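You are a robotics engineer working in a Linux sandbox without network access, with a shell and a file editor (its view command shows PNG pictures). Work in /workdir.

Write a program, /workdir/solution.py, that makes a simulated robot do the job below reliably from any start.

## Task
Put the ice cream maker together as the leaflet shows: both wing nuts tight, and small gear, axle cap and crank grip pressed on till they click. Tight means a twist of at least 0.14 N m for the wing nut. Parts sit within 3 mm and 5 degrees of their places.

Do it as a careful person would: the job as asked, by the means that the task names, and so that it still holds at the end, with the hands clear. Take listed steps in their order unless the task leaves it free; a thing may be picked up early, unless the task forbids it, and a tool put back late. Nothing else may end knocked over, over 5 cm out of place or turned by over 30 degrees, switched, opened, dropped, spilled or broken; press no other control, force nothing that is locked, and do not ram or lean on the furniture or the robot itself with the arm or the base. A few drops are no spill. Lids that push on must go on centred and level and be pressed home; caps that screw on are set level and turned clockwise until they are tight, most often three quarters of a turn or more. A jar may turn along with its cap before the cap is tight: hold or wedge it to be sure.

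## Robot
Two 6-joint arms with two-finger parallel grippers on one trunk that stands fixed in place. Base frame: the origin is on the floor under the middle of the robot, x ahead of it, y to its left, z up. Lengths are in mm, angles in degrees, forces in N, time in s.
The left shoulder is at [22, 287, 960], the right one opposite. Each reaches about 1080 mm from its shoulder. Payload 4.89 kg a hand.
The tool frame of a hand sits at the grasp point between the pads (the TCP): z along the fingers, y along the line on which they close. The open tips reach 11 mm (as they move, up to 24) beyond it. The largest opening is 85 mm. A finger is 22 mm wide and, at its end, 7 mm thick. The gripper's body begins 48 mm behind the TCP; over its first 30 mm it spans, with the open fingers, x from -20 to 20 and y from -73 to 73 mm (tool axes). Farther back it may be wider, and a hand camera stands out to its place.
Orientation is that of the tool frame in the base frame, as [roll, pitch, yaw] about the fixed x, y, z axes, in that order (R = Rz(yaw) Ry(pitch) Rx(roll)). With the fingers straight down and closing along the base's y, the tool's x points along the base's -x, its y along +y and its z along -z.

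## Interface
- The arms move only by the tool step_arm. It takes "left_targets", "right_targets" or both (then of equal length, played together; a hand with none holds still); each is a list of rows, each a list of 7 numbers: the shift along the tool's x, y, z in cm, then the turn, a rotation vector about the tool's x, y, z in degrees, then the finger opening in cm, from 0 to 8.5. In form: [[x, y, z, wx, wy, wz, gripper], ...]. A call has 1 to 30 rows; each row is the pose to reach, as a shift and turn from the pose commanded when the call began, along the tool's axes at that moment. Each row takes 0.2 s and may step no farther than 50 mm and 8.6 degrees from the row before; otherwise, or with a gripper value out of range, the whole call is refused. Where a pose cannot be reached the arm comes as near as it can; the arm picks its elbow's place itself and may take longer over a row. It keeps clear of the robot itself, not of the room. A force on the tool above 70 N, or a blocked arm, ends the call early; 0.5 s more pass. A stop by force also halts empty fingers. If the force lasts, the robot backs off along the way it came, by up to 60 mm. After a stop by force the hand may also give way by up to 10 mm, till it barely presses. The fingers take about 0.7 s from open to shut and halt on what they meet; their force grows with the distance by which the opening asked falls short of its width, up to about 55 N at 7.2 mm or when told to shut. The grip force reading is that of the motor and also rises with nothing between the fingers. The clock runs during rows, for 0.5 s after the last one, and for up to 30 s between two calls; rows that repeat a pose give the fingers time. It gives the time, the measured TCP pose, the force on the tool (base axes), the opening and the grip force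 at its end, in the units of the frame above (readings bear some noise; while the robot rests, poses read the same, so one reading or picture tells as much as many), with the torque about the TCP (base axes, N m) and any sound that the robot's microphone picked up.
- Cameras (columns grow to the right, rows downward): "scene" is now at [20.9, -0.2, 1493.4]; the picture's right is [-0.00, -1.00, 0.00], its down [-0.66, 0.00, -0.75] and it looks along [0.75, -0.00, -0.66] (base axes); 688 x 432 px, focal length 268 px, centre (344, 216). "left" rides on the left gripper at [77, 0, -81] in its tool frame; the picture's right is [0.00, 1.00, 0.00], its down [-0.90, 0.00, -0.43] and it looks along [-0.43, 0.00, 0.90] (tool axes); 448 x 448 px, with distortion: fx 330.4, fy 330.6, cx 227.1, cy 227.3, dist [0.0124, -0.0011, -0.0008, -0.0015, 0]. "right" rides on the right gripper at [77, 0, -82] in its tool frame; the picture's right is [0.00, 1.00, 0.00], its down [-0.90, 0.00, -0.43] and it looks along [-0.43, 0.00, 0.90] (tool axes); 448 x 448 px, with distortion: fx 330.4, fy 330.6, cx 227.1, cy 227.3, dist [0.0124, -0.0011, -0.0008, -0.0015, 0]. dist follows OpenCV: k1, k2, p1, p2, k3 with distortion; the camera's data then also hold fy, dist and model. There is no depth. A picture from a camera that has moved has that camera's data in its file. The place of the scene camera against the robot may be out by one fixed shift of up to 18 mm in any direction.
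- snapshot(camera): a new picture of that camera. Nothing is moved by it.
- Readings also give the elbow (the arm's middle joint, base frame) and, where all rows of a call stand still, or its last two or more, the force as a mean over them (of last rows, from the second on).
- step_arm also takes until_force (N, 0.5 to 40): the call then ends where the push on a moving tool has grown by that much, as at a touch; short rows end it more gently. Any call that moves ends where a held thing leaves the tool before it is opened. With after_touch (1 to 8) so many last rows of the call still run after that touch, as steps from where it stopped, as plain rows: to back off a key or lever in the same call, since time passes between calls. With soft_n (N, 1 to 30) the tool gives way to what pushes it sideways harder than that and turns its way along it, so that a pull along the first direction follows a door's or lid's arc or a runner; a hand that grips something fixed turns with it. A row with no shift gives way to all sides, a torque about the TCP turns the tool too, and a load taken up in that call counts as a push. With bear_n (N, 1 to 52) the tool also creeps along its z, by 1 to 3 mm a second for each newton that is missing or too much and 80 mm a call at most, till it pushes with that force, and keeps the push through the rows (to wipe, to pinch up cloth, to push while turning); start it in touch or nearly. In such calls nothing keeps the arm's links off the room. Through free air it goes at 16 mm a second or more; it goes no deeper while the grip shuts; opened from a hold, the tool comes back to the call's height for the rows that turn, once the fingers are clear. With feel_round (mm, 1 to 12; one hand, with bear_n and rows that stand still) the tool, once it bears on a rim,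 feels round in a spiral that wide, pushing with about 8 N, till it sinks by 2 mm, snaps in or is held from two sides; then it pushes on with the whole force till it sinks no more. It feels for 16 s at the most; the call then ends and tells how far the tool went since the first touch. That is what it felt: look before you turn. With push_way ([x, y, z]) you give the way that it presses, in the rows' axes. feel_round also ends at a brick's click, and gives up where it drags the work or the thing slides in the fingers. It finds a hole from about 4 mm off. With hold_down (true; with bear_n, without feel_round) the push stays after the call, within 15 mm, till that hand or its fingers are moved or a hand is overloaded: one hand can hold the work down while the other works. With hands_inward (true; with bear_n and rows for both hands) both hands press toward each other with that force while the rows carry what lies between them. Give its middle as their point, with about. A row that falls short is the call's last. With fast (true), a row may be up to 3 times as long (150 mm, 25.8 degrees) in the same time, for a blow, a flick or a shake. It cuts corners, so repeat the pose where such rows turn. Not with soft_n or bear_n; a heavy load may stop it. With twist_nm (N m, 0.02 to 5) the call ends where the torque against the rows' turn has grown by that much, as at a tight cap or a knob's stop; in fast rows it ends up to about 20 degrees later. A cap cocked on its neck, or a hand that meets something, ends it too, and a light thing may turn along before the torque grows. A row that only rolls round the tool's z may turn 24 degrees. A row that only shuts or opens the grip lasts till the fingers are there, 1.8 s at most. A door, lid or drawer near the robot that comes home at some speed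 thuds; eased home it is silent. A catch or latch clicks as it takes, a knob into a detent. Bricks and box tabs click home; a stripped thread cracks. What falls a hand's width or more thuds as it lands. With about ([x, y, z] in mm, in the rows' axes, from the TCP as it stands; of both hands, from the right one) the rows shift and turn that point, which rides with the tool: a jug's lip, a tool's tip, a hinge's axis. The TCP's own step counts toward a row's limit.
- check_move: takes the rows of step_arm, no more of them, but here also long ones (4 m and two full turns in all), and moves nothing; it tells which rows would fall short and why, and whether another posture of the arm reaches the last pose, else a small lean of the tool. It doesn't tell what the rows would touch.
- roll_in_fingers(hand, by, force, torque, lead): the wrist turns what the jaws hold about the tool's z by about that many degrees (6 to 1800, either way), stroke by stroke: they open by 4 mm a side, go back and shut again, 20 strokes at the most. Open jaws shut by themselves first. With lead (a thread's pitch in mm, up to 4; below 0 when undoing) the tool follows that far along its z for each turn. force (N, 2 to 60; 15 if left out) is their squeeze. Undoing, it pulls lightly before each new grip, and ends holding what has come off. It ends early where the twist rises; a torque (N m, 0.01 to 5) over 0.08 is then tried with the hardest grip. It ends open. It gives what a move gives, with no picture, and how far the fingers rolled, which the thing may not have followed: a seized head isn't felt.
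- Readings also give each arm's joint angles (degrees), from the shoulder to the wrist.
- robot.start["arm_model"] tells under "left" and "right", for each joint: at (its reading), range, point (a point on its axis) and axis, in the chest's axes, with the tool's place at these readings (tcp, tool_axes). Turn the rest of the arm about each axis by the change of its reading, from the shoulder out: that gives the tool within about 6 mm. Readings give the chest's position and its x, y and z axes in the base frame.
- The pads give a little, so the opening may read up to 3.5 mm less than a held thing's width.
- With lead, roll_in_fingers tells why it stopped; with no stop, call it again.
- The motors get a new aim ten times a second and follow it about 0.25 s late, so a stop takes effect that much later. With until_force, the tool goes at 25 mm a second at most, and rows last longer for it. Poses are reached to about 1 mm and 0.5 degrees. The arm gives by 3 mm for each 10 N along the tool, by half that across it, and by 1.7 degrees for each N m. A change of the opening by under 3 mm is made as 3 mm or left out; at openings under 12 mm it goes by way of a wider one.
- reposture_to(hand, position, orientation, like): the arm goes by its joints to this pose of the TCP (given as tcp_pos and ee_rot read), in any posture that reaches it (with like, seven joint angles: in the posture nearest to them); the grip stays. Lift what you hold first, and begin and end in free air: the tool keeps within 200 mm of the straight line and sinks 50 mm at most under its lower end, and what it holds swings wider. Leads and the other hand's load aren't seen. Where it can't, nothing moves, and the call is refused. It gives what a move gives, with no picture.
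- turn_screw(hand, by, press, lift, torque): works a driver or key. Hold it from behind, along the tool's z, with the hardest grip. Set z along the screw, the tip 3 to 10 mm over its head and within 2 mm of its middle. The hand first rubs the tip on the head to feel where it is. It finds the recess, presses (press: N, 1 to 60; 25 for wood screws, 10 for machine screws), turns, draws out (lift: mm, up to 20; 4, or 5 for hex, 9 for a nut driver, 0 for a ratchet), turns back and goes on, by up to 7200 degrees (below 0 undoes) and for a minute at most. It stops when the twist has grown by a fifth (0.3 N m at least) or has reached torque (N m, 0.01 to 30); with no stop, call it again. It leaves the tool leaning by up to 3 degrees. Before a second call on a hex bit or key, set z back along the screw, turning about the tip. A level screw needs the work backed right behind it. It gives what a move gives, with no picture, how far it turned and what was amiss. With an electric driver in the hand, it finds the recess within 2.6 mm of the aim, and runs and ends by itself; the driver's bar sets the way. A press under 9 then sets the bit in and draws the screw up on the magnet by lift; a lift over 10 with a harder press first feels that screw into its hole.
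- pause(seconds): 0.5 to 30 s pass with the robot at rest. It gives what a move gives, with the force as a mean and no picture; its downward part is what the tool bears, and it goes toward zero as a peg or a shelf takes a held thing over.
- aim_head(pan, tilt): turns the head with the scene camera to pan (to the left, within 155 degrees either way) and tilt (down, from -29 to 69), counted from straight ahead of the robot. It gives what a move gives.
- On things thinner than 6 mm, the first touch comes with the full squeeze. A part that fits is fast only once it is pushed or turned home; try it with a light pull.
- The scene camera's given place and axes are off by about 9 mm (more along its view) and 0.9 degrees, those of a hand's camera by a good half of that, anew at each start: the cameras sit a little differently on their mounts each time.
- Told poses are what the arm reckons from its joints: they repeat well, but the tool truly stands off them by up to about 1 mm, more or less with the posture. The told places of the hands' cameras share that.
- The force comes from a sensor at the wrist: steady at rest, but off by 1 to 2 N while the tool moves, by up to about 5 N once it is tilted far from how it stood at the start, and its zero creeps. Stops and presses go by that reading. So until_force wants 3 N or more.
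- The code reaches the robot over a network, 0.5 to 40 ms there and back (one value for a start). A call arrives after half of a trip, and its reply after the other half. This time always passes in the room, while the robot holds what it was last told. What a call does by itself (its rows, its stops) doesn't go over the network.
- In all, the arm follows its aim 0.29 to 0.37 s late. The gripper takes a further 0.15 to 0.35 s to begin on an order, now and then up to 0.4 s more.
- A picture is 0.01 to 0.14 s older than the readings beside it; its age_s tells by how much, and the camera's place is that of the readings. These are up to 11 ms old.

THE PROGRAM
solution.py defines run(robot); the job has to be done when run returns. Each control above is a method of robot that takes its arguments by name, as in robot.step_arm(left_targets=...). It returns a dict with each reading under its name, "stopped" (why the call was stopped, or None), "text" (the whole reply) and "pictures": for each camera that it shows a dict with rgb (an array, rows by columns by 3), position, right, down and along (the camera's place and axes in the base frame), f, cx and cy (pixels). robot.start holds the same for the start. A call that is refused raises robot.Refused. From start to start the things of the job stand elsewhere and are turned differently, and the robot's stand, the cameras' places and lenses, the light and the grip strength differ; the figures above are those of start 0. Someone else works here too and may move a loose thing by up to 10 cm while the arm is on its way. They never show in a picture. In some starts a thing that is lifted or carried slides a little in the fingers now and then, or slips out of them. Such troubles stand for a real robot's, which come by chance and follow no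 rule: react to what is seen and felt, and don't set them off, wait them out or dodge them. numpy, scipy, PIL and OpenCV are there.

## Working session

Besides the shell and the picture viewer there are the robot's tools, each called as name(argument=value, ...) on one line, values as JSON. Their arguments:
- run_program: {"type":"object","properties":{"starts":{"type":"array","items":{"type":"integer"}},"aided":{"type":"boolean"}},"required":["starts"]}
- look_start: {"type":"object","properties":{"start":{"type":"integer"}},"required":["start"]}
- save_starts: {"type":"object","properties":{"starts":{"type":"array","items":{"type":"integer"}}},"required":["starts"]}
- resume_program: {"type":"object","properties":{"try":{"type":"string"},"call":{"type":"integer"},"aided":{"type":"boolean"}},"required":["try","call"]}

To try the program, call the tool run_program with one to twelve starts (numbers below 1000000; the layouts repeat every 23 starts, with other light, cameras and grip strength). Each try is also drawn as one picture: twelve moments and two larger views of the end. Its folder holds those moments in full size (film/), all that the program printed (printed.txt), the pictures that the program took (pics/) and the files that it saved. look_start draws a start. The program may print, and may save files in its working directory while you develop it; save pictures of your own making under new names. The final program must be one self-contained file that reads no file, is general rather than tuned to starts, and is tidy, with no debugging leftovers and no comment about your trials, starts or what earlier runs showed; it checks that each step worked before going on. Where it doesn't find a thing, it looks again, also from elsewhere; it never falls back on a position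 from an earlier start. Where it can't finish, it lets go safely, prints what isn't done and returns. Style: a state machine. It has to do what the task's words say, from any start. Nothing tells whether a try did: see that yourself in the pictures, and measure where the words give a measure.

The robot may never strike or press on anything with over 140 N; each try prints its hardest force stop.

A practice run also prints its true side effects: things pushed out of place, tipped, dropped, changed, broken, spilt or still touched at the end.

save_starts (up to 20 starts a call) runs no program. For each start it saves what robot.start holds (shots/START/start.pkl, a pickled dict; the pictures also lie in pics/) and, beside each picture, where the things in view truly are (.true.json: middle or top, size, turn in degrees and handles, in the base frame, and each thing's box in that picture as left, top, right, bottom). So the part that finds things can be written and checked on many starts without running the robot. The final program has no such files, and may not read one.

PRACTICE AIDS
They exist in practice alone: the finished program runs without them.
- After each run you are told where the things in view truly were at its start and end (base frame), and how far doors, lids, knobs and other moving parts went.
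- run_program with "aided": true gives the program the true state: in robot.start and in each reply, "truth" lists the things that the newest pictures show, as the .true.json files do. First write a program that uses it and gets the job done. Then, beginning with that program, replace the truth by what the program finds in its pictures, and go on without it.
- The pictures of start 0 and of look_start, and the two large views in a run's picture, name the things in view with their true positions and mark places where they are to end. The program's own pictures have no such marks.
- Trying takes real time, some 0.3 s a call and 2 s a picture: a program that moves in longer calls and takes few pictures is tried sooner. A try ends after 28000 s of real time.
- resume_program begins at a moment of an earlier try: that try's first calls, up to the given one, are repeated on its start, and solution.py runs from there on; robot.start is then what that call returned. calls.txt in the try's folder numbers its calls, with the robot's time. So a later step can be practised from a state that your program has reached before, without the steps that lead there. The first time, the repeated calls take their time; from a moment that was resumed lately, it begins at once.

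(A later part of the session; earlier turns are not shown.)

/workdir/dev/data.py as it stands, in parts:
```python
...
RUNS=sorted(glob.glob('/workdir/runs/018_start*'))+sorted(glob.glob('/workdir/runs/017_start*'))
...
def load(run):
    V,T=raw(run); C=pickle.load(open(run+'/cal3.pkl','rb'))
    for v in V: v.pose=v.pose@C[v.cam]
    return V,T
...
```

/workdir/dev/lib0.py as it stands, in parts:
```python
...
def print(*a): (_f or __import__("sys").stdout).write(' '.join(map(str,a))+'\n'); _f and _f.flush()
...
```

```bash
cd /workdir && cat src/20_shapes.py src/30_vision.py
```

```text
# ---------------------------------------------------------------- the shapes of things
# Each stands as in the finished machine, its origin at its foot; the studs lie along y.

STUD_Y, AXLE_X, PIN_X = 73.5, 57.0, 31.0
BOARD_HALF, BOARD_HEIGHT = np.array([150.0, 420.0]), 9.0
WING = [(6, 0.6), (12.3, 4.1), (16.7, 12.8), (15.5, 15.8), (13.3, 17.9), (8, 15.2), (5.2, 8.5)]


def tube(outside, bore, count=24):
    return lathe(outside + [(bore, outside[-1][1]), (bore, outside[0][1])], closed=True, count=count)


def post(radius, low, high, at=(0, 0)):
    return lathe([(radius, low), (radius, high - 1), (radius - 1, high)], at, count=16)


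def cog(count, root, tip, widths, phase=0.0):
    flank = np.c_[np.linspace(root, tip, 3), widths]
    tooth = np.vstack([flank * (1, -1), flank[::-1]])
    return prism(np.vstack([tooth @ turn(UP, phase + 360 * k / count)[:2, :2].T for k in range(count)]), 0, 10)


def both_ends(*solids):
    return [*solids, *[placed(solid, frame(rotation=turn(UP, 180))) for solid in solids]]


def fingertip(width):
    """How far the fingers reach beyond the tool's point at an opening."""
    return 24 - 13 * ((width - 10) / 75) ** 2


def fingers(width):
    inner, tip = width / 2 - 0.6, fingertip(width) + 0.6
    side = [(inner, tip), (inner, -48), (inner + 30, -48), (inner + 15, tip - 36), (inner + 14.5, tip - 8),
            (inner + 8.5, tip)]
    edgewise = np.array([[0, 0, 1], [1, 0, 0], [0, 1, 0]])
    return Shape(*both_ends(placed(prism(side, -11.8, 11.8), frame(rotation=edgewise))))


def pad(inner, outer):
    """A slab of a wide-open finger's pad, in the tool's frame."""
    corner = np.array([5.75, 5.3]) + circle(5.25, 16)[:5]
    face = np.vstack([(11, -26.9), corner, corner[::-1] * (-1, 1), (-11, -26.9)])
    return placed(prism(face, inner, outer), frame(rotation=turn((1, 0, 0), 90)))


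PADS = Shape(*both_ends(pad(42.7, 44), pad(44, 49.3)))
PAD_BACKS = Shape(*both_ends(box((-7, 7), (44.2, 58), (-26.8, 2)), box((-10, 8.5), (44.2, 75), (-40, -26.7))))
MAT = Shape(box((-143, 143), (-413, 413), (-0.01, 0)))
BOARD = Shape(box((-150, 150), (-420, 420), (-BOARD_HEIGHT, 0)))
TUB = Shape(lathe([(71.6, 0), (78, 79), (69, 79), (63.5, 12)], count=48), tube([(47.5, 12), (47.5, 20)], 44.5, 48),
            *both_ends(box((-26.7, 26.7), (66.6, 82.3), (102.6, 107.5)), rod(3, 107.5, 130, (0, STUD_Y)),
                       box((-11, 11), (68, 81), (79, 102.6))))
CAN = Shape(lathe([(42.5, 0), (42.5, 78), (41, 78), (41, 3)], count=48), tube([(8.4, 3), (8.4, 8)], 6))
DASHER = Shape(post(4.8, 0, 121), *[box((-2, 2), (-36.5, 36.5), z) for z in ((5, 14), (29.5, 38), (53, 61.5))],
               *both_ends(box((-2, 2), (28.5, 36.5), (5, 61.5))))
COVER = Shape(tube([(40, 0), (40, 5), (44.3, 5), (44.3, 6.6), (11.5, 11.5), (11.5, 22)], 5, 48))
BRIDGE = Shape(prism([(-14, -87.7), (14, -87.7), (14, -20), (64.8, -12.5), (69.8, -7.8), (69.8, 7.8), (64.8, 12.5),
                      (14, 20), (14, 87.7), (-14, 87.7)], 0, 8.7, (0, 0)),
               *both_ends(box((14, 26.7), (63, 87.7), (0, 8.7)), box((-26.7, -14), (63, 87.7), (0, 8.7)),
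                          rod(3.3, 0, 8.7, (0, STUD_Y))),
               rod(8.2, 0, 8.7), post(4.7, 8.7, 39, (AXLE_X, 0)))
NUT = Shape(tube([(7, 0), (7, 8.2)], 3, 16),
            *both_ends(placed(prism(WING, -1.35, 1.35), frame(rotation=turn((1, 0, 0), 90)))))
BUSH = Shape(tube([(8, 0), (8, 7), (12, 7), (12, 17)], 5.1))
SPACER = Shape(tube([(12, 0), (12, 9)], 5.2))
GEAR = Shape(cog(10, 11.35, 17.75, (2.2, 2.1, 0.8)), rod(5, 0, 10))
WHEEL = Shape(cog(28, 38.4, 44.7, (2.73, 2.14, 0.75), 180 / 28), rod(5, 0, 10),
              *[rod(6.7, 0, 10, at) for at in circle(24, 6)[1:]], post(3.9, 10, 30, (PIN_X, 0)))
CAP = Shape(lathe([(9.1, 0), (9.1, 12.5), (5.5, 15.5)]))
GRIP = Shape(lathe([(8.5, 0), (7.8, 8), (10.7, 21), (11.3, 27), (9.5, 33), (4.5, 36)]), rod(4, 0, 10))
# ---------------------------------------------------------------- pictures and outline fitting

def told_pose(picture):
    left, _, right = np.linalg.svd(np.c_[picture['right'], picture['down'], picture['along']])
    return frame(picture['position'], left @ right)


class View:
    """A picture with its camera's pose; blockers are (shape, pose) pairs that may hide things."""

    def __init__(self, picture, pose, blockers=()):
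        self.picture, self.pose, self.blockers, self.load = picture, pose, list(blockers), None
        self.rgb = np.asarray(picture['rgb'], np.float32)
        self.focal = np.array([picture['f'], picture.get('fy', picture['f'])], float)
        self.centre = np.array([picture['cx'], picture['cy']], float)
        self.lens = np.array(picture.get('dist', np.zeros(5)), float)
        self.size = np.array(self.rgb.shape[1::-1])
        self.smooth = cv2.GaussianBlur(self.rgb, (0, 0), 0.6)
        level = self.smooth.mean(axis=2, keepdims=True) + 40
        dx, dy = (cv2.Scharr(self.smooth, -1, *order) / (32 * level) for order in ((1, 0), (0, 1)))
        lines = np.stack([dot(dx, dx), dot(dx, dy), dot(dy, dy)], -1)
        self.lines = cv2.GaussianBlur(lines / (lines[..., :1] + lines[..., 2:] + 0.05 ** 2), (0, 0), 0.8)

    @property
    def eye(self):
        return self.pose[:3, 3]

    def project(self, points):
        """Pixels and depths of points in the base frame."""
        local = (np.asarray(points, float) - self.eye) @ self.pose[:3, :3]
        depth = np.maximum(local[..., 2], 1.0)
        x, y = local[..., 0] / depth, local[..., 1] / depth
        k1, k2, p1, p2, _ = self.lens
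        near = x * x + y * y < 2
        r2 = near * (x * x + y * y)
        gain = 1 + r2 * (k1 + k2 * r2)
        u = x * gain + near * (2 * p1 * x * y + p2 * (r2 + 2 * x * x))
        v = y * gain + near * (2 * p2 * x * y + p1 * (r2 + 2 * y * y))
        return np.stack([u, v], -1) * self.focal + self.centre, depth

    def rays(self, pixels):
        """Directions through pixels, in the camera's axes."""
        matrix = np.array([[self.focal[0], 0, self.centre[0]], [0, self.focal[1], self.centre[1]], [0, 0, 1]])
        flat = cv2.undistortPoints(np.asarray(pixels, float).reshape(-1, 1, 2), matrix, self.lens)[:, 0]
        return np.c_[flat, np.ones(len(flat))]

    def on_level(self, pixels, height):
        """Where the rays through pixels meet a level plane."""
        rays = self.rays(pixels) @ self.pose[:3, :3].T
        return self.eye + rays * ((height - self.eye[2]) / np.minimum(rays[:, 2], -1e-3))[:, None]

    def inside(self, pixels, margin=3):
        return np.all((pixels > margin) & (pixels < self.size - 1 - margin), axis=-1)

    def sample(self, pixels):
        pixels = pixels.astype(np.float32)
        return cv2.remap(self.smooth, pixels[..., 0], pixels[..., 1], cv2.INTER_CUBIC,
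                         borderMode=cv2.BORDER_REPLICATE)

    def hidden(self, points, things):
        """Which points lie behind a face of the given (shape, pose) pairs."""
        rays = points - self.eye
        length = np.linalg.norm(rays, axis=1)
        rays = rays / length[:, None]
        covered = np.zeros(len(points), bool)
        for shape, pose in things:
            to_middle = apply(pose, shape.middle) - self.eye
            along = np.clip(rays @ to_middle, 0, length)
            close = np.linalg.norm(rays * along[:, None] - to_middle, axis=1) < shape.radius
            close = np.flatnonzero(close & ~covered)
            if len(close) == 0:
                continue
            eye = apply(inverse(pose), self.eye)
            front = shape.facing(eye)
            a, b, c = shape.vertices[shape.faces[front].T] - eye
            local = rays[close] @ pose[:3, :3]
            ray, face = np.nonzero((local @ np.cross(a, b).T < 0) & (local @ np.cross(b, c).T < 0)
                                   & (local @ np.cross(c, a).T < 0))
            normal = shape.normals[front][face]
            reach = np.einsum('ij,ij->i', normal, a[face]) / np.einsum('ij,ij->i', normal, local[ray])
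            covered[close[ray[reach < length[close[ray]] - 0.4]]] = True
        return covered

    def outline(self, shape, pose, count=160):
        """Points on the lines that a shape would show: places, pixels, normals in the picture."""
        front = shape.facing(apply(inverse(pose), self.eye))[shape.sides]
        lines = shape.edges[(front[:, 0] != front[:, 1]) | (shape.sharp & front[:, 0])]
        ends = apply(pose, shape.vertices)[lines]
        pixels, _ = self.project(ends)
        step = pixels[:, 1] - pixels[:, 0]
        length = np.clip(np.linalg.norm(step, axis=1), 1e-6, 500)
        total = np.cumsum(length)
        count = int(min(count, total[-1] / 1.5)) + 1
        spot = (np.arange(count) + 0.5) * total[-1] / count
        line = np.searchsorted(total, spot)
        share = 1 - (total[line] - spot) / length[line]
        points = ends[line, 0] + share[:, None] * (ends[line, 1] - ends[line, 0])
        pixels, depth = self.project(points)
        keep = self.inside(pixels) & (depth > 20)
        keep[keep] = ~self.hidden(points[keep], [(shape, pose)] + self.blockers)
        return points[keep], pixels[keep], unit(step[line[keep]][:, ::-1] * (1, -1))

    def edge_profile(self, pixels, normals, reach):
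        """Offsets along the normals, and how strongly a line runs across each offset."""
        offsets = np.arange(-2 * reach - 1, 2 * reach + 2) / 2
        spots = pixels[:, None] + offsets[:, None] * normals[:, None]
        side = normals[:, None, ::-1] * (0.8, -0.8)
        one, other = self.sample(spots + side), self.sample(spots - side)
        mean = (one + other) / 2
        across = np.linalg.norm(mean[:, 2:] - mean[:, :-2], axis=2)
        lengthwise = np.linalg.norm(one - other, axis=2)[:, 1:-1] / 1.6
        return offsets[1:-1], np.maximum(across - lengthwise, 0) / (mean[:, 1:-1].mean(axis=2) + 40)

    def edges_near(self, pixels, normals, reach):
        """For each outline point, the offset of the likeliest edge and its trust from 0 to 1."""
        offsets, strength = self.edge_profile(pixels, normals, reach)
        before, here, after = strength[:, :-2], strength[:, 1:-1], strength[:, 2:]
        trust = (here >= before) * (here >= after) * here ** 2 / (here ** 2 + 0.07 ** 2)
        best = np.argmax(trust * here ** 0.3 * np.exp(-(offsets[1:-1] / reach) ** 2), axis=1)
        before, here, after, trust = (a[np.arange(len(best)), best] for a in (before, here, after, trust))
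        nudge = 0.25 * (after - before) / np.maximum(2 * here - before - after, 1e-6)
        return offsets[1:-1][best] + np.clip(nudge, -0.25, 0.25), trust

    def gradient(self, points, normals):
        """How far each point's pixel goes along its normal for a shift of the point."""
        local = (points - self.eye) @ self.pose[:3, :3]
        slope = np.c_[normals, -np.einsum('ij,ij->i', normals, local[:, :2]) / local[:, 2]]
        return slope * (self.focal[0] / local[:, 2:]) @ self.pose[:3, :3].T



def nudged(pose, numbers, about):
    """A pose after a shift and a turn about a point, given as six numbers."""
    return shifted(turned(pose, Rotation.from_rotvec(numbers[3:], degrees=True).as_matrix(), about), numbers[:3])


def sightings(view, shape, pose, reach, count):
    """Outline points, their offsets to the nearest edges, these edges' weights and the slopes."""
    points, pixels, normals = view.outline(shape, pose, count)
    if len(points) < 4:
        return np.zeros((0, 3)), np.zeros(0), np.zeros(0), np.zeros((0, 3))
    offsets, trust = view.edges_near(pixels, normals, reach)
    return points, offsets, trust * min(2, 80 / len(points)), view.gradient(points, normals)


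def slopes(points, gradient, about):
    return np.c_[gradient, np.radians(np.cross(points - about, gradient))]


def robust_step(matrix, offsets, weights, stiffness, so_far, reach):
    """The least-squares step that heeds the edges that agree, against a spring to the first guess."""
    step = np.zeros(matrix.shape[1])
    for scale in np.geomspace(reach, reach / 4, 6):
        heed = weights / (1 + ((offsets - matrix @ step) / scale) ** 2)
        step = np.linalg.solve(matrix.T @ (matrix * heed[:, None]) + stiffness,
                               matrix.T @ (heed * offsets) - stiffness @ so_far)
    return step


def fit(shape, pose, views, play, reaches=(4, 3, 2, 2), axes=np.eye(3), count=160):
    """Fits a pose to the edges in views; play is how far it may shift and turn along the axes."""
    basis = np.kron(np.eye(2), axes)
    stiffness, moved = basis @ np.diag(np.array(play, float) ** -2) @ basis.T, np.zeros(6)
    for reach in reaches:
        middle = apply(pose, shape.middle)
        seen = [sightings(view, shape, pose, reach, count) for view in views]
        points, offsets, weights, gradient = map(np.concatenate, zip(*seen))
        step = robust_step(slopes(points, gradient, middle), offsets, weights, stiffness, moved, reach)
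        pose, moved = nudged(pose, step, middle), moved + step
    return pose


def agreement(shape, pose, views):
    """The share of a shape's lines that lie on edges in the views."""
    hits, count = 0.0, 12
    for view in views:
        points, pixels, normals = view.outline(shape, pose)
        if len(points) > 3:
            offsets, trust = view.edges_near(pixels, normals, 2)
            hits, count = hits + trust @ np.exp(-offsets ** 2), count + len(points)
    return hits / count


def slide(shape, pose, views, shifts, count=60):
    """How well a shape's lines meet edges after each of many small shifts."""
    total, seen = np.zeros(len(shifts)), 8
    for view in views:
        points, pixels, normals = view.outline(shape, pose, count)
        if len(points) < 4:
            continue
        spots = view.project(points[:, None] + shifts)[0]
        xx, xy, yy = np.moveaxis(cv2.remap(view.lines, spots.astype(np.float32), None, cv2.INTER_LINEAR), -1, 0)
        nx, ny = normals.T[..., None]
        total, seen = total + ((xx - yy) * (nx * nx - ny * ny) + 4 * xy * nx * ny).sum(axis=0), seen + len(points)
    return total / seen


def lattice(reach, step):
    """Shifts in a grid; reach holds the extents along x, y and z."""
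    ticks = [np.arange(-(extent // step), extent // step + 1) * step for extent in reach]
    return np.stack(np.meshgrid(*ticks), -1).reshape(-1, 3).astype(float)


def calibrate(views):
    """How a camera truly sits against its told pose, from the open fingers in its pictures."""
    mounts = np.array([inverse(view.tool) @ told_pose(view.picture) for view in views])
    mount = frame(mounts[:, :3, 3].mean(axis=0), Rotation.from_matrix(mounts[:, :3, :3]).mean().as_matrix())
    still = View(dict(views[0].picture, rgb=16 * np.mean([np.sqrt(view.rgb) for view in views], axis=0)), mount)
    shifts = lattice((14, 14, 14), 1) * (1, 1, 2) @ mount[:3, :3].T
    scores = np.concatenate([slide(PADS, np.eye(4), [still], some, 100) for some in np.array_split(shifts, 8)])
    best = -1
    for roll in (-0.8, 0, 0.8):
        pads = turned(frame(shifts[np.argmax(scores)]), turn(mount[:3, 2], roll), PADS.middle)
        for reach in (5, 4, 3, 2):
            still.blockers = [(PAD_BACKS, pads)]
            pads = fit(PADS, pads, [still], (8, 8, 8, 0.7, 0.7, 0.7), (reach, reach), count=400)
        score = agreement(PADS, pads, [still])
        if score > best:
            best, correction = score, inverse(mount) @ inverse(pads) @ mount
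    log('calibrate', correction[:3, 3].round(1), rotvec(correction[:3, :3]).round(2), round(best, 2))  #DEV
    return correction, best
```

```bash
cd /workdir && cat src/40_arms.py dev/collect.py dev/ns.py dev/data.py dev/mock.py
```

```text
# ---------------------------------------------------------------- the arms

UPPER_ARM, FOREARM, WRIST_SIDE, WRIST_LINK, HAND = 425.0, 392.0, 134.0, 100.0, 242.0
DOWNWARD = np.diag([-1.0, 1.0, -1.0])
WIDE_OPEN = 85.0


def tool_axes(azimuth, lean):
    """Fingers that lean from straight down toward an azimuth, the camera behind them."""
    return turn(UP, azimuth) @ turn((0, 1, 0), -lean) @ DOWNWARD


def blend(start, end, share):
    spin = Rotation.from_rotvec(share * rotvec(start[:3, :3].T @ end[:3, :3]), degrees=True)
    return frame(start[:3, 3] + share * (end[:3, 3] - start[:3, 3]), start[:3, :3] @ spin.as_matrix())


def gap(one, other):
    """The distance and the angle between two poses."""
    return (np.linalg.norm(one[:3, 3] - other[:3, 3]), np.linalg.norm(rotvec(one[:3, :3].T @ other[:3, :3])))


class Link:
    """The connection to the robot, with its newest readings and the sounds that it has heard."""

    def __init__(self, robot):
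        self.robot, self.readings, self.sounds = robot, robot.start, []

    def step(self, **arguments):
        self.readings = self.robot.step_arm(**arguments)
        self.sounds += [line for line in self.readings['text'].splitlines() if line.startswith('heard')]
        return self.readings['stopped']

    def heard(self, sound):
        return any(sound in line for line in self.sounds)


class Arm:
    """One arm: its kinematics, its plain moves and its camera."""

    def __init__(self, link, name):
        self.link, self.name = link, name
        start = link.robot.start
        self.base = np.add(start['chest position'], start['arm_model'][name]['point'][0])
        self.side = np.sign(self.base[1])
        self.opening = min(self.width, WIDE_OPEN)
        self.mount = inverse(self.pose) @ told_pose(start['pictures'][name])
        self.correction = np.eye(4)
        self.load = None

    def reading(self, key):
        return np.array(self.link.readings[f'{self.name}_{key}'], float)

    @property
    def pose(self):
        return frame(self.reading('tcp_pos'), Rotation.from_euler('xyz', self.reading('ee_rot'), True).as_matrix())

    @property
    def width(self):
        return float(self.reading('width'))

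    def solve(self, poses):
        """Joint angles for tool poses (NaN out of reach), and the middles of the two wrist housings."""
        x, z, hub = poses[..., :3, 0], poses[..., :3, 2], poses[..., :3, 3] - HAND * poses[..., :3, 2] - self.base
        radius = np.maximum(np.hypot(hub[..., 0], hub[..., 1]), WRIST_SIDE)
        azimuth = np.arctan2(hub[..., 1], hub[..., 0]) + self.side * np.arcsin(WRIST_SIDE / radius)
        out = np.stack([np.cos(azimuth), np.sin(azimuth), 0 * azimuth], -1)
        across = np.cross(UP, out)
        link = unit(np.cross(z, across))
        wrist = hub - WRIST_LINK * link
        far, high = dot(wrist, out), wrist[..., 2]
        bend = (far ** 2 + high ** 2 - UPPER_ARM ** 2 - FOREARM ** 2) / (2 * UPPER_ARM * FOREARM)
        elbow = np.arccos(np.where(abs(bend) <= 1, bend, np.nan))
        shoulder = np.arctan2(far, high) - np.arctan2(FOREARM * np.sin(elbow), UPPER_ARM + FOREARM * bend)
        angles = [-self.side * azimuth, shoulder, elbow,
                  shoulder + elbow + np.arctan2(link[..., 2], dot(link, out)),
                  np.pi / 2 + self.side * np.arcsin(np.clip(dot(z, across), -1, 1)),
                  self.side * np.arctan2(dot(np.cross(link, x), z), -dot(link, x))]
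        housings = np.stack([wrist, wrist + self.side * WRIST_SIDE * across], -2) + self.base
        return np.degrees(np.stack(angles, -1)), housings

    def pose_at(self, angles):
        azimuth, shoulder, elbow, pitch, swivel, roll = np.radians(angles)
        out = np.array([np.cos(azimuth), -self.side * np.sin(azimuth), 0])
        across, rise = np.cross(UP, out), pitch - shoulder - elbow
        link = np.cos(rise) * out + np.sin(rise) * UP
        z = np.sin(swivel) * np.cross(across, link) - self.side * np.cos(swivel) * across
        x = self.side * np.sin(roll) * np.cross(z, link) - np.cos(roll) * link
        place = (self.base - self.side * WRIST_SIDE * across + WRIST_LINK * link + HAND * z
                 + UPPER_ARM * (np.sin(shoulder) * out + np.cos(shoulder) * UP)
                 + FOREARM * (np.sin(shoulder + elbow) * out + np.cos(shoulder + elbow) * UP))
        return frame(place, np.c_[x, np.cross(z, x), z])

    def strain(self, poses):
        """How awkward poses are for the arm: 0 when easy, infinite when out of reach."""
        _, shoulder, elbow, pitch, swivel, roll = np.moveaxis(self.solve(poses)[0], -1, 0)
        fits = ((elbow > 13) & (elbow < 150) & (shoulder < 100) & (abs(pitch - 105) < 150)
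                & (abs(swivel - 90) < 62) & (abs(roll) < 167))
        return np.where(fits, np.maximum(34 - elbow, 0) ** 2 / 200 + (roll / 150) ** 2, np.inf)

    def follow(self, poses, **options):
        """Runs through poses, a row each, and tells why it was stopped, if it was."""
        start, poses = self.pose, list(poses)
        while poses:
            count = 1
            while count < min(len(poses), 30) and gap(start, poses[count])[1] < 135:
                count += 1
            steps = [inverse(start) @ pose for pose in poses[:count]]
            stopped = self.rows([[*step[:3, 3] / 10, *rotvec(step[:3, :3])] for step in steps], **options)
            if stopped:
                return stopped
            start, poses = poses[count - 1], poses[count:]
        return None

    def rows(self, steps, **options):
        targets = [[float(value) for value in (*step, self.opening / 10)] for step in steps]
        return self.link.step(**{f'{self.name}_targets': targets}, **options)

    def line(self, start, end, pace=45.0):
        distance, angle = gap(start, end)
        count = int(max(distance / pace, angle / 7.8)) + 1
        return [blend(start, end, (k + 1) / count) for k in range(count)]

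    def arc(self, start, end):
        """The poses along the way by the joints; none where an end is out of reach."""
        first, last = self.solve(np.array([start, end]))[0]
        if np.isnan(first + last).any():
            return None
        fine = [self.pose_at(angles) for angles in np.linspace(first, last, 13)]
        effort = np.cumsum([0] + [max(np.divide(gap(a, b), (44, 7.4))) + 1e-6 for a, b in zip(fine, fine[1:])])
        shares = np.interp(np.linspace(0, effort[-1], int(effort[-1]) + 2), effort, np.linspace(0, 1, 13))
        return [self.pose_at(first + share * (last - first)) for share in shares[1:]]

    def move(self, pose, pace=45.0, rest=1, **options):
        return self.follow(self.line(self.pose, pose, pace) + [pose] * rest, **options)

    def settle(self, pose, within=0.3):
        """Corrects the last bit of a move."""
        for _ in range(3):
            distance, angle = gap(self.pose, pose)
            if distance < within and angle < within:
                break
            self.move(pose)

    def grip(self, opening):
        self.opening = float(np.clip(opening, 0, WIDE_OPEN))
        self.rows([np.zeros(6)] * 2)

    def photograph(self):
        picture = self.link.robot.snapshot(camera=self.name)['pictures'][self.name]
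        view = View(picture, told_pose(picture) @ self.correction, [(fingers(self.width), self.pose)])
        if self.load:
            view.load = (self.load.shape, self.pose @ self.load.pose)
        return view

    def watching(self, spot, distance, azimuth, lean):
        """The tool pose from which the camera looks at a spot; lean is that of its line of sight."""
        camera = turn(UP, azimuth) @ turn((0, 1, 0), -lean) @ np.array([[0, 1, 0], [1, 0, 0], [0, 0, -1]])
        return frame(spot - distance * camera[:, 2], camera) @ inverse(self.mount)
import pickle
SURVEY=[(35,10,340,-15,44),(75,90,370,-55,28),(-85,110,350,-10,15),(85,260,380,5,36),(-85,290,360,45,18),(55,400,360,-40,25),(-55,410,350,-5,12)]
def spot_board(view):
    x, y = np.meshgrid(np.arange(400, 1250, 10.0), np.arange(-800, 800, 10.0), indexing='ij')
    ground = np.stack([x, y, np.full(x.shape, 759)], -1)
    colours = np.maximum(view.sample(view.project(ground)[0]), 0) + 10
    red, green, blue = np.moveaxis(np.log(colours / (view.rgb.mean((0, 1)) + 10)), -1, 0)
    mat = ((green - red > 0.05) & (green - blue < 0.2)).astype(np.float32)
    inner, outer = (cv2.boxFilter(mat, -1, size, normalize=False) for size in ((83, 29), (91, 37)))
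    best = np.unravel_index(np.argmax(2 * inner - outer), mat.shape)
    return ground[best], inner[best] / (83 * 29)
class Spy:
    def __init__(s,r): s.r=r; s.start=r.start; s.truth=None
    def step_arm(s,**k): return s.r.step_arm(**k)
    def snapshot(s,**k):
        o=s.r.snapshot(**k); s.truth=o.get('truth'); return o
def run(robot):
    spy=Spy(robot); L=Link(spy); A={h:Arm(L,h) for h in('left','right')}; S=[]
    def go(a,T):
        p=a.pose; path=[]; hi=max(p[2,3],T[2,3],950)
        u=shifted(p,UP*(hi-p[2,3])) if p[2,3]<940 else p; v=shifted(T,UP*(hi-T[2,3])) if T[2,3]<940 else T
        arc=a.arc(u,v)
        if arc is None: return False
        a.follow((a.line(p,u) if u is not p else [])+arc+(a.line(v,T) if v is not T else [])+[T]*2); return True
    def shot(a,tag):
        v=a.photograph(); S.append(dict(v.picture,cam=a.name,tag=tag,tool=a.pose,width=a.width,truth=spy.truth))
    try:
        for h in ('right','left') if False else ('left','right'):
            a=A[h]; s=a.side
            if h=='left': go(A['right'],frame((560,-420,1030),DOWNWARD))
            p=robot.start['pictures']['scene']; mid=spot_board(View(p,told_pose(p)))[0]
            for x,y,d,az,lean in SURVEY:
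                P=a.watching(mid+(x,s*y,0),d,s*az,lean)
                while not np.isfinite(a.strain(P)): P=shifted(P,(-15,0,0))
                go(a,P); shot(a,'survey')
            T={}
            for q in S:
                for t in q['truth'] or []:
                    k=t['name'] if 'nut' not in t['name'] else ([k for k in T if 'nut' in k and np.linalg.norm(np.subtract(T[k]['centre'],t['centre']))<25]+['nut%d'%len(T)])[0]
                    T[k]=t
            tall=[(t['centre'],r) for k,t in T.items() for n,r in(('tub',190),('dasher',130),('cream can',140)) if n in k]
            for k,t in T.items():
                if not((h=='left' and ('nut' in k or (t.get('tilt',0)>5 and k.endswith(('bush','cover','spacer'))))) or (h=='right' and ('grip' in k or (t.get('tilt',0)>5 and k.endswith(('small gear','bridge')))))): continue
                c=np.array(t['centre'],float); az0=heading(c-a.base)
                for daz,lean in((-35,28),(35,32)):
                    for d in (200+80*('bridge' in k),320):
                        P=a.watching(c,d,az0+daz,lean)
                        if np.isfinite(a.strain(P)) and (d>300 or all(np.linalg.norm(P[:2,3]-q[:2])>r for q,r in tall)):
                            if go(a,P): shot(a,k)
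                            break
            if h=='left': go(a,frame((560,420,1030),DOWNWARD))
    finally:
        pickle.dump(S,open('shots.pkl','wb'))
"""exec this: loads the program's pieces (with DEV lines) into the namespace."""
import sys,glob,pickle,time,os,json
sys.path.insert(0,'/workdir/dev')
for _f in sorted(glob.glob('/workdir/src/*.py')): exec(compile(open(_f).read(),_f,'exec'))
from mont import mont
np.set_printoptions(suppress=True,precision=2,linewidth=160)
def log(*a): print(*a)
"""exec after ns.py: access to the collected survey runs."""
RUNS=sorted(glob.glob('/workdir/runs/018_start*'))+sorted(glob.glob('/workdir/runs/017_start*'))
def raw(run):
    S=pickle.load(open(run+'/shots.pkl','rb')); V=[]
    for s in S:
        v=View(s,told_pose(s),[(fingers(s['width']),s['tool'])]); v.cam=s['cam']; v.tag=s['tag']; v.tool=s['tool']; V.append(v)
    T={}
    for s in S:
        for t in s['truth'] or []:
            k=t['name'].split()[-1]
            if k=='nut': k=([k for k in T if 'nut' in k and np.linalg.norm(np.subtract(T[k]['centre'],t['centre']))<25]+['nut%d'%sum('nut' in k for k in T)])[0]
            T[k]=t
    return V,T
def load(run):
    V,T=raw(run); C=pickle.load(open(run+'/cal3.pkl','rb'))
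    for v in V: v.pose=v.pose@C[v.cam]
    return V,T
def draw(v,items,size=300,pad=8):
    P=[v.outline(sh,po,900)[1] for sh,po in items]; P=np.vstack(P)
    if not len(P): return np.zeros((size,size,3),np.uint8)
    c=(P.min(0)+P.max(0))/2; r=(P.max(0)-P.min(0)).max()/2+pad; sc=size/2/r
    M=np.array([[-sc,0,size/2+sc*c[0]],[0,-sc,size/2+sc*c[1]]])
    im=cv2.warpAffine(np.ascontiguousarray(v.picture['rgb'][...,::-1]),M,(size,size),flags=cv2.INTER_CUBIC)
    for p in P@M[:,:2].T+M[:,2]: cv2.circle(im,tuple(np.round(p).astype(int)),1 if sc>4 else 0,(255,0,255),-1)
    return im
"""Kinematics-only stand-in for dry runs."""
import sys,pickle,copy,runpy,os,numpy as np
sys.path.insert(0,'/workdir/dev')
from scipy.spatial.transform import Rotation as Rot
from lib0 import ik,rpy
from truth import truth
class Mock:
    class Refused(Exception): pass
    def __init__(s,n):
        s.start=pickle.load(open(f'/workdir/shots/{n}/start.pkl','rb')); s.start['truth']=truth(n); s.st=dict(s.start); s.n=0
    def reply(s): s.n+=1; r=dict(s.st); r['pictures']={}; return r
    def step_arm(s,left_targets=None,right_targets=None,**kw):
        for h,rows in (('left',left_targets),('right',right_targets)):
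            if rows is None: continue
            assert 1<=len(rows)<=30
            p0=np.array(s.st[h+'_tcp_pos']); R0=rpy(s.st[h+'_ee_rot']); pp,RR=p0,R0
            for r in rows:
                p=p0+R0@np.array(r[:3])*10; R=R0@Rot.from_rotvec(r[3:6],degrees=True).as_matrix()
                w=Rot.from_matrix(RR.T@R).as_rotvec(degrees=True)
                assert kw.get("fast") or np.linalg.norm(p-pp)<=50.01 and (np.linalg.norm(w)<=8.6 or (np.hypot(*w[:2])<1e-3 and abs(w[2])<=24)) and 0<=r[6]<=8.5,(r,w)
                q=ik(h,p,R)
                if q is None or abs(q[5])>175: print('MOCK unreachable',h,p.round(),q)
                pp,RR=p,R
            s.st[h+'_tcp_pos']=list(p.round(1).tolist()); s.st[h+'_ee_rot']=Rot.from_matrix(R).as_euler('xyz',degrees=True).round(1).tolist(); s.st[h+'_width']=r[6]*10
            s.st['time']=round(s.st['time']+.2*len(rows)+.5,1)
        return s.reply()
    def snapshot(s,camera): s.n+=1; return {'stopped':None,'text':'','pictures':{camera:s.start['pictures'][camera]},'truth':s.start['truth']}
    def __getattr__(s,k): return lambda **kw: s.reply()
if __name__=='__main__':
    m=Mock(int(sys.argv[1])); os.makedirs('/tmp/mock',exist_ok=True); os.chdir('/tmp/mock')
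    runpy.run_path('/workdir/solution.py')['run'](m); print('calls',m.n,'time',m.st['time'])
```

```bash
cd /workdir && cat dev/mont.py dev/truth.py && cat > /tmp/a.py <<'E'
exec(open('/workdir/dev/ns.py').read()); exec(open('/workdir/dev/data.py').read())
V,T=load(RUNS[0])
for k,t in T.items(): print(k,{a:b for a,b in t.items() if a not in('box',)})
ims=[np.ascontiguousarray(v.picture['rgb'][::-1,::-1,::-1]) for v in V if v.tag=='survey']
rows=[np.hstack(ims[i:i+4]+[np.zeros_like(ims[0])]*(4-len(ims[i:i+4]))) for i in (0,4)]
rows+=[np.hstack(ims[7+i:7+i+4]+[np.zeros_like(ims[0])]*(4-len(ims[7+i:7+i+4]))) for i in (0,4)]
rows[1][:,3*448:]=0
cv2.imwrite('/workdir/dev/m.png',np.vstack(rows))
E
python3 /tmp/a.py
```

```text
import sys,cv2,numpy as np
def mont(ims,cols):
    h=max(i.shape[0] for i in ims); w=max(i.shape[1] for i in ims)
    rows=(len(ims)+cols-1)//cols
    o=np.zeros((rows*h,cols*w,3),np.uint8)
    for k,i in enumerate(ims):
        o[k//cols*h:k//cols*h+i.shape[0],k%cols*w:k%cols*w+i.shape[1]]=i
    return o
if __name__=='__main__':
    out=sys.argv[1]; cols=int(sys.argv[2]); sc=float(sys.argv[3])
    ims=[]
    for f in sys.argv[4:]:
        i=cv2.imread(f); i=cv2.resize(i,None,fx=sc,fy=sc,interpolation=cv2.INTER_CUBIC if sc>1 else cv2.INTER_AREA)
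        cv2.putText(i,f.split('/')[-1][:-4],(3,14),0,0.5,(255,0,255),1)
        ims.append(i)
    cv2.imwrite(out,mont(ims,cols))
import json,glob
def truth(s):
    d={}
    for f in sorted(glob.glob(f'/workdir/shots/{s}/pics/*.true.json')):
        for t in json.load(open(f))['things']:
            d[(t['name'],tuple(t['centre']))]=t
    T=list(d.values())
    b=[t for t in T if 'maker work board' in t['name']]
    if b and not any('tub' in t['name'] for t in T): T.append({'name':'ice cream maker tub','centre':[b[0]['centre'][0]+50,b[0]['centre'][1],824.],'yaw':-90.,'tilt':0,'foot_top_z':[759,889]})
    return T
can {'name': 'cream can', 'centre': [835.0, 101.0, 798.0], 'size': [85.0, 85.0, 78.0], 'yaw': 164.0, 'tilt': 0, 'foot_top_z': [759.0, 837.0]}
dasher {'name': 'dasher', 'centre': [725.0, 120.0, 820.0], 'size': [73.0, 10.0, 121.0], 'yaw': -90.0, 'tilt': 0, 'foot_top_z': [759.0, 880.0]}
cover {'name': 'can cover', 'centre': [903.0, 271.0, 770.0], 'size': [88.0, 88.0, 22.0], 'yaw': 144.0, 'tilt': 0, 'foot_top_z': [759.0, 780.0]}
bridge {'name': 'gear bridge', 'centre': [934.0, -296.0, 781.0], 'size': [176.0, 97.0, 39.0], 'yaw': -104.0, 'tilt': 14, 'foot_top_z': [746.0, 816.0]}
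bush {'name': 'flanged bush', 'centre': [807.0, 339.0, 767.0], 'size': [24.0, 24.0, 17.0], 'yaw': -130.0, 'tilt': 0, 'foot_top_z': [759.0, 776.0]}
spacer {'name': 'wheel spacer', 'centre': [760.0, 231.0, 763.0], 'size': [24.0, 24.0, 9.0], 'yaw': -123.0, 'tilt': 0, 'foot_top_z': [759.0, 768.0]}
wheel {'name': 'crank wheel', 'centre': [730.0, -208.0, 774.0], 'size': [89.0, 89.0, 30.0], 'yaw': 116.0, 'tilt': 0, 'foot_top_z': [759.0, 789.0]}
nut0 {'name': 'wing nut', 'centre': [963.0, 86.0, 757.0], 'size': [33.0, 14.0, 18.0], 'yaw': -134.0, 'tilt': 90, 'foot_top_z': [750.0, 764.0]}
gear {'name': 'small gear', 'centre': [776.0, -403.0, 764.0], 'size': [34.0, 35.0, 10.0], 'yaw': -1.0, 'tilt': 0, 'foot_top_z': [759.0, 769.0]}
cap {'name': 'axle cap', 'centre': [676.0, -308.0, 767.0], 'size': [18.0, 18.0, 16.0], 'yaw': -26.0, 'tilt': 0, 'foot_top_z': [759.0, 775.0]}
grip {'name': 'crank grip', 'centre': [729.0, -387.0, 770.0], 'size': [23.0, 23.0, 36.0], 'yaw': -90.0, 'tilt': 85, 'foot_top_z': [753.0, 787.0]}
tub {'name': 'ice cream maker tub', 'centre': [840.0, -50.0, 824.0], 'size': [165.0, 156.0, 130.0], 'yaw': -90.0, 'tilt': 0, 'foot_top_z': [759.0, 889.0]}
board {'name': 'ice cream maker work board', 'centre': [790.0, -50.0, 774.0], 'size': [840.0, 300.0, 49.0], 'yaw': -90.0, 'tilt': 0, 'foot_top_z': [750.0, 799.0]}
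leaflet {'name': 'ice cream maker leaflet', 'centre': [1139.0, -22.0, 883.0], 'size': [420.0, 193.0, 265.0], 'yaw': -82.0, 'tilt': 0, 'foot_top_z': [750.0, 1015.0]}
nut1 {'name': 'wing nut', 'centre': [671.0, 358.0, 766.0], 'size': [33.0, 14.0, 18.0], 'yaw': 107.0, 'tilt': 90, 'foot_top_z': [753.0, 778.0]}
scale {'name': 'kitchen scale', 'centre': [1000.0, -655.0, 769.0], 'size': [170.0, 220.0, 18.0], 'yaw': -90.0, 'tilt': 0, 'foot_top_z': [760.0, 778.0]}
leaf {'name': 'baby romaine leaf', 'centre': [1020.0, -800.0, 772.0], 'size': [84.0, 46.0, 13.0], 'yaw': -180.0, 'tilt': 0, 'foot_top_z': [766.0, 779.0]}
crank {'name': 'salad spinner crank', 'centre': [1194.0, -720.0, 945.0], 'handles': [[1177.0, -720.0, 962.0]], 'moves': 'turns', 'axis': [0.0, 0.0, 1.0], 'pivot': [1235.0, -720.0, 929.0], 'now': 0.0, 'shut_open': [0.0, 360.0]}
button {'name': 'kitchen scale tare button', 'centre': [914.0, -710.0, 779.0], 'handles': [[914.0, -710.0, 781.0]], 'moves': 'slides', 'axis': [0.0, 0.0, -1.0], 'now': -0.0, 'shut_open': [0.0, 2.0]}
t-shirt {'name': 'orange t-shirt', 'centre': [1293.0, -386.0, 782.0], 'corners': [[1346.0, -501.0, 756.0], [1353.0, -332.0, 808.0], [1219.0, -289.0, 754.0], [1202.0, -413.0, 763.0]], 'top_z': 854.0, 'own_corners': [[1211.0, -399.0, 752.0], [1279.0, -382.0, 752.0], [1340.0, -489.0, 751.0], [1236.0, -311.0, 751.0]], 'lies_open': 0.19, 'neck': [1370.0, -411.0, 755.0]}
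```

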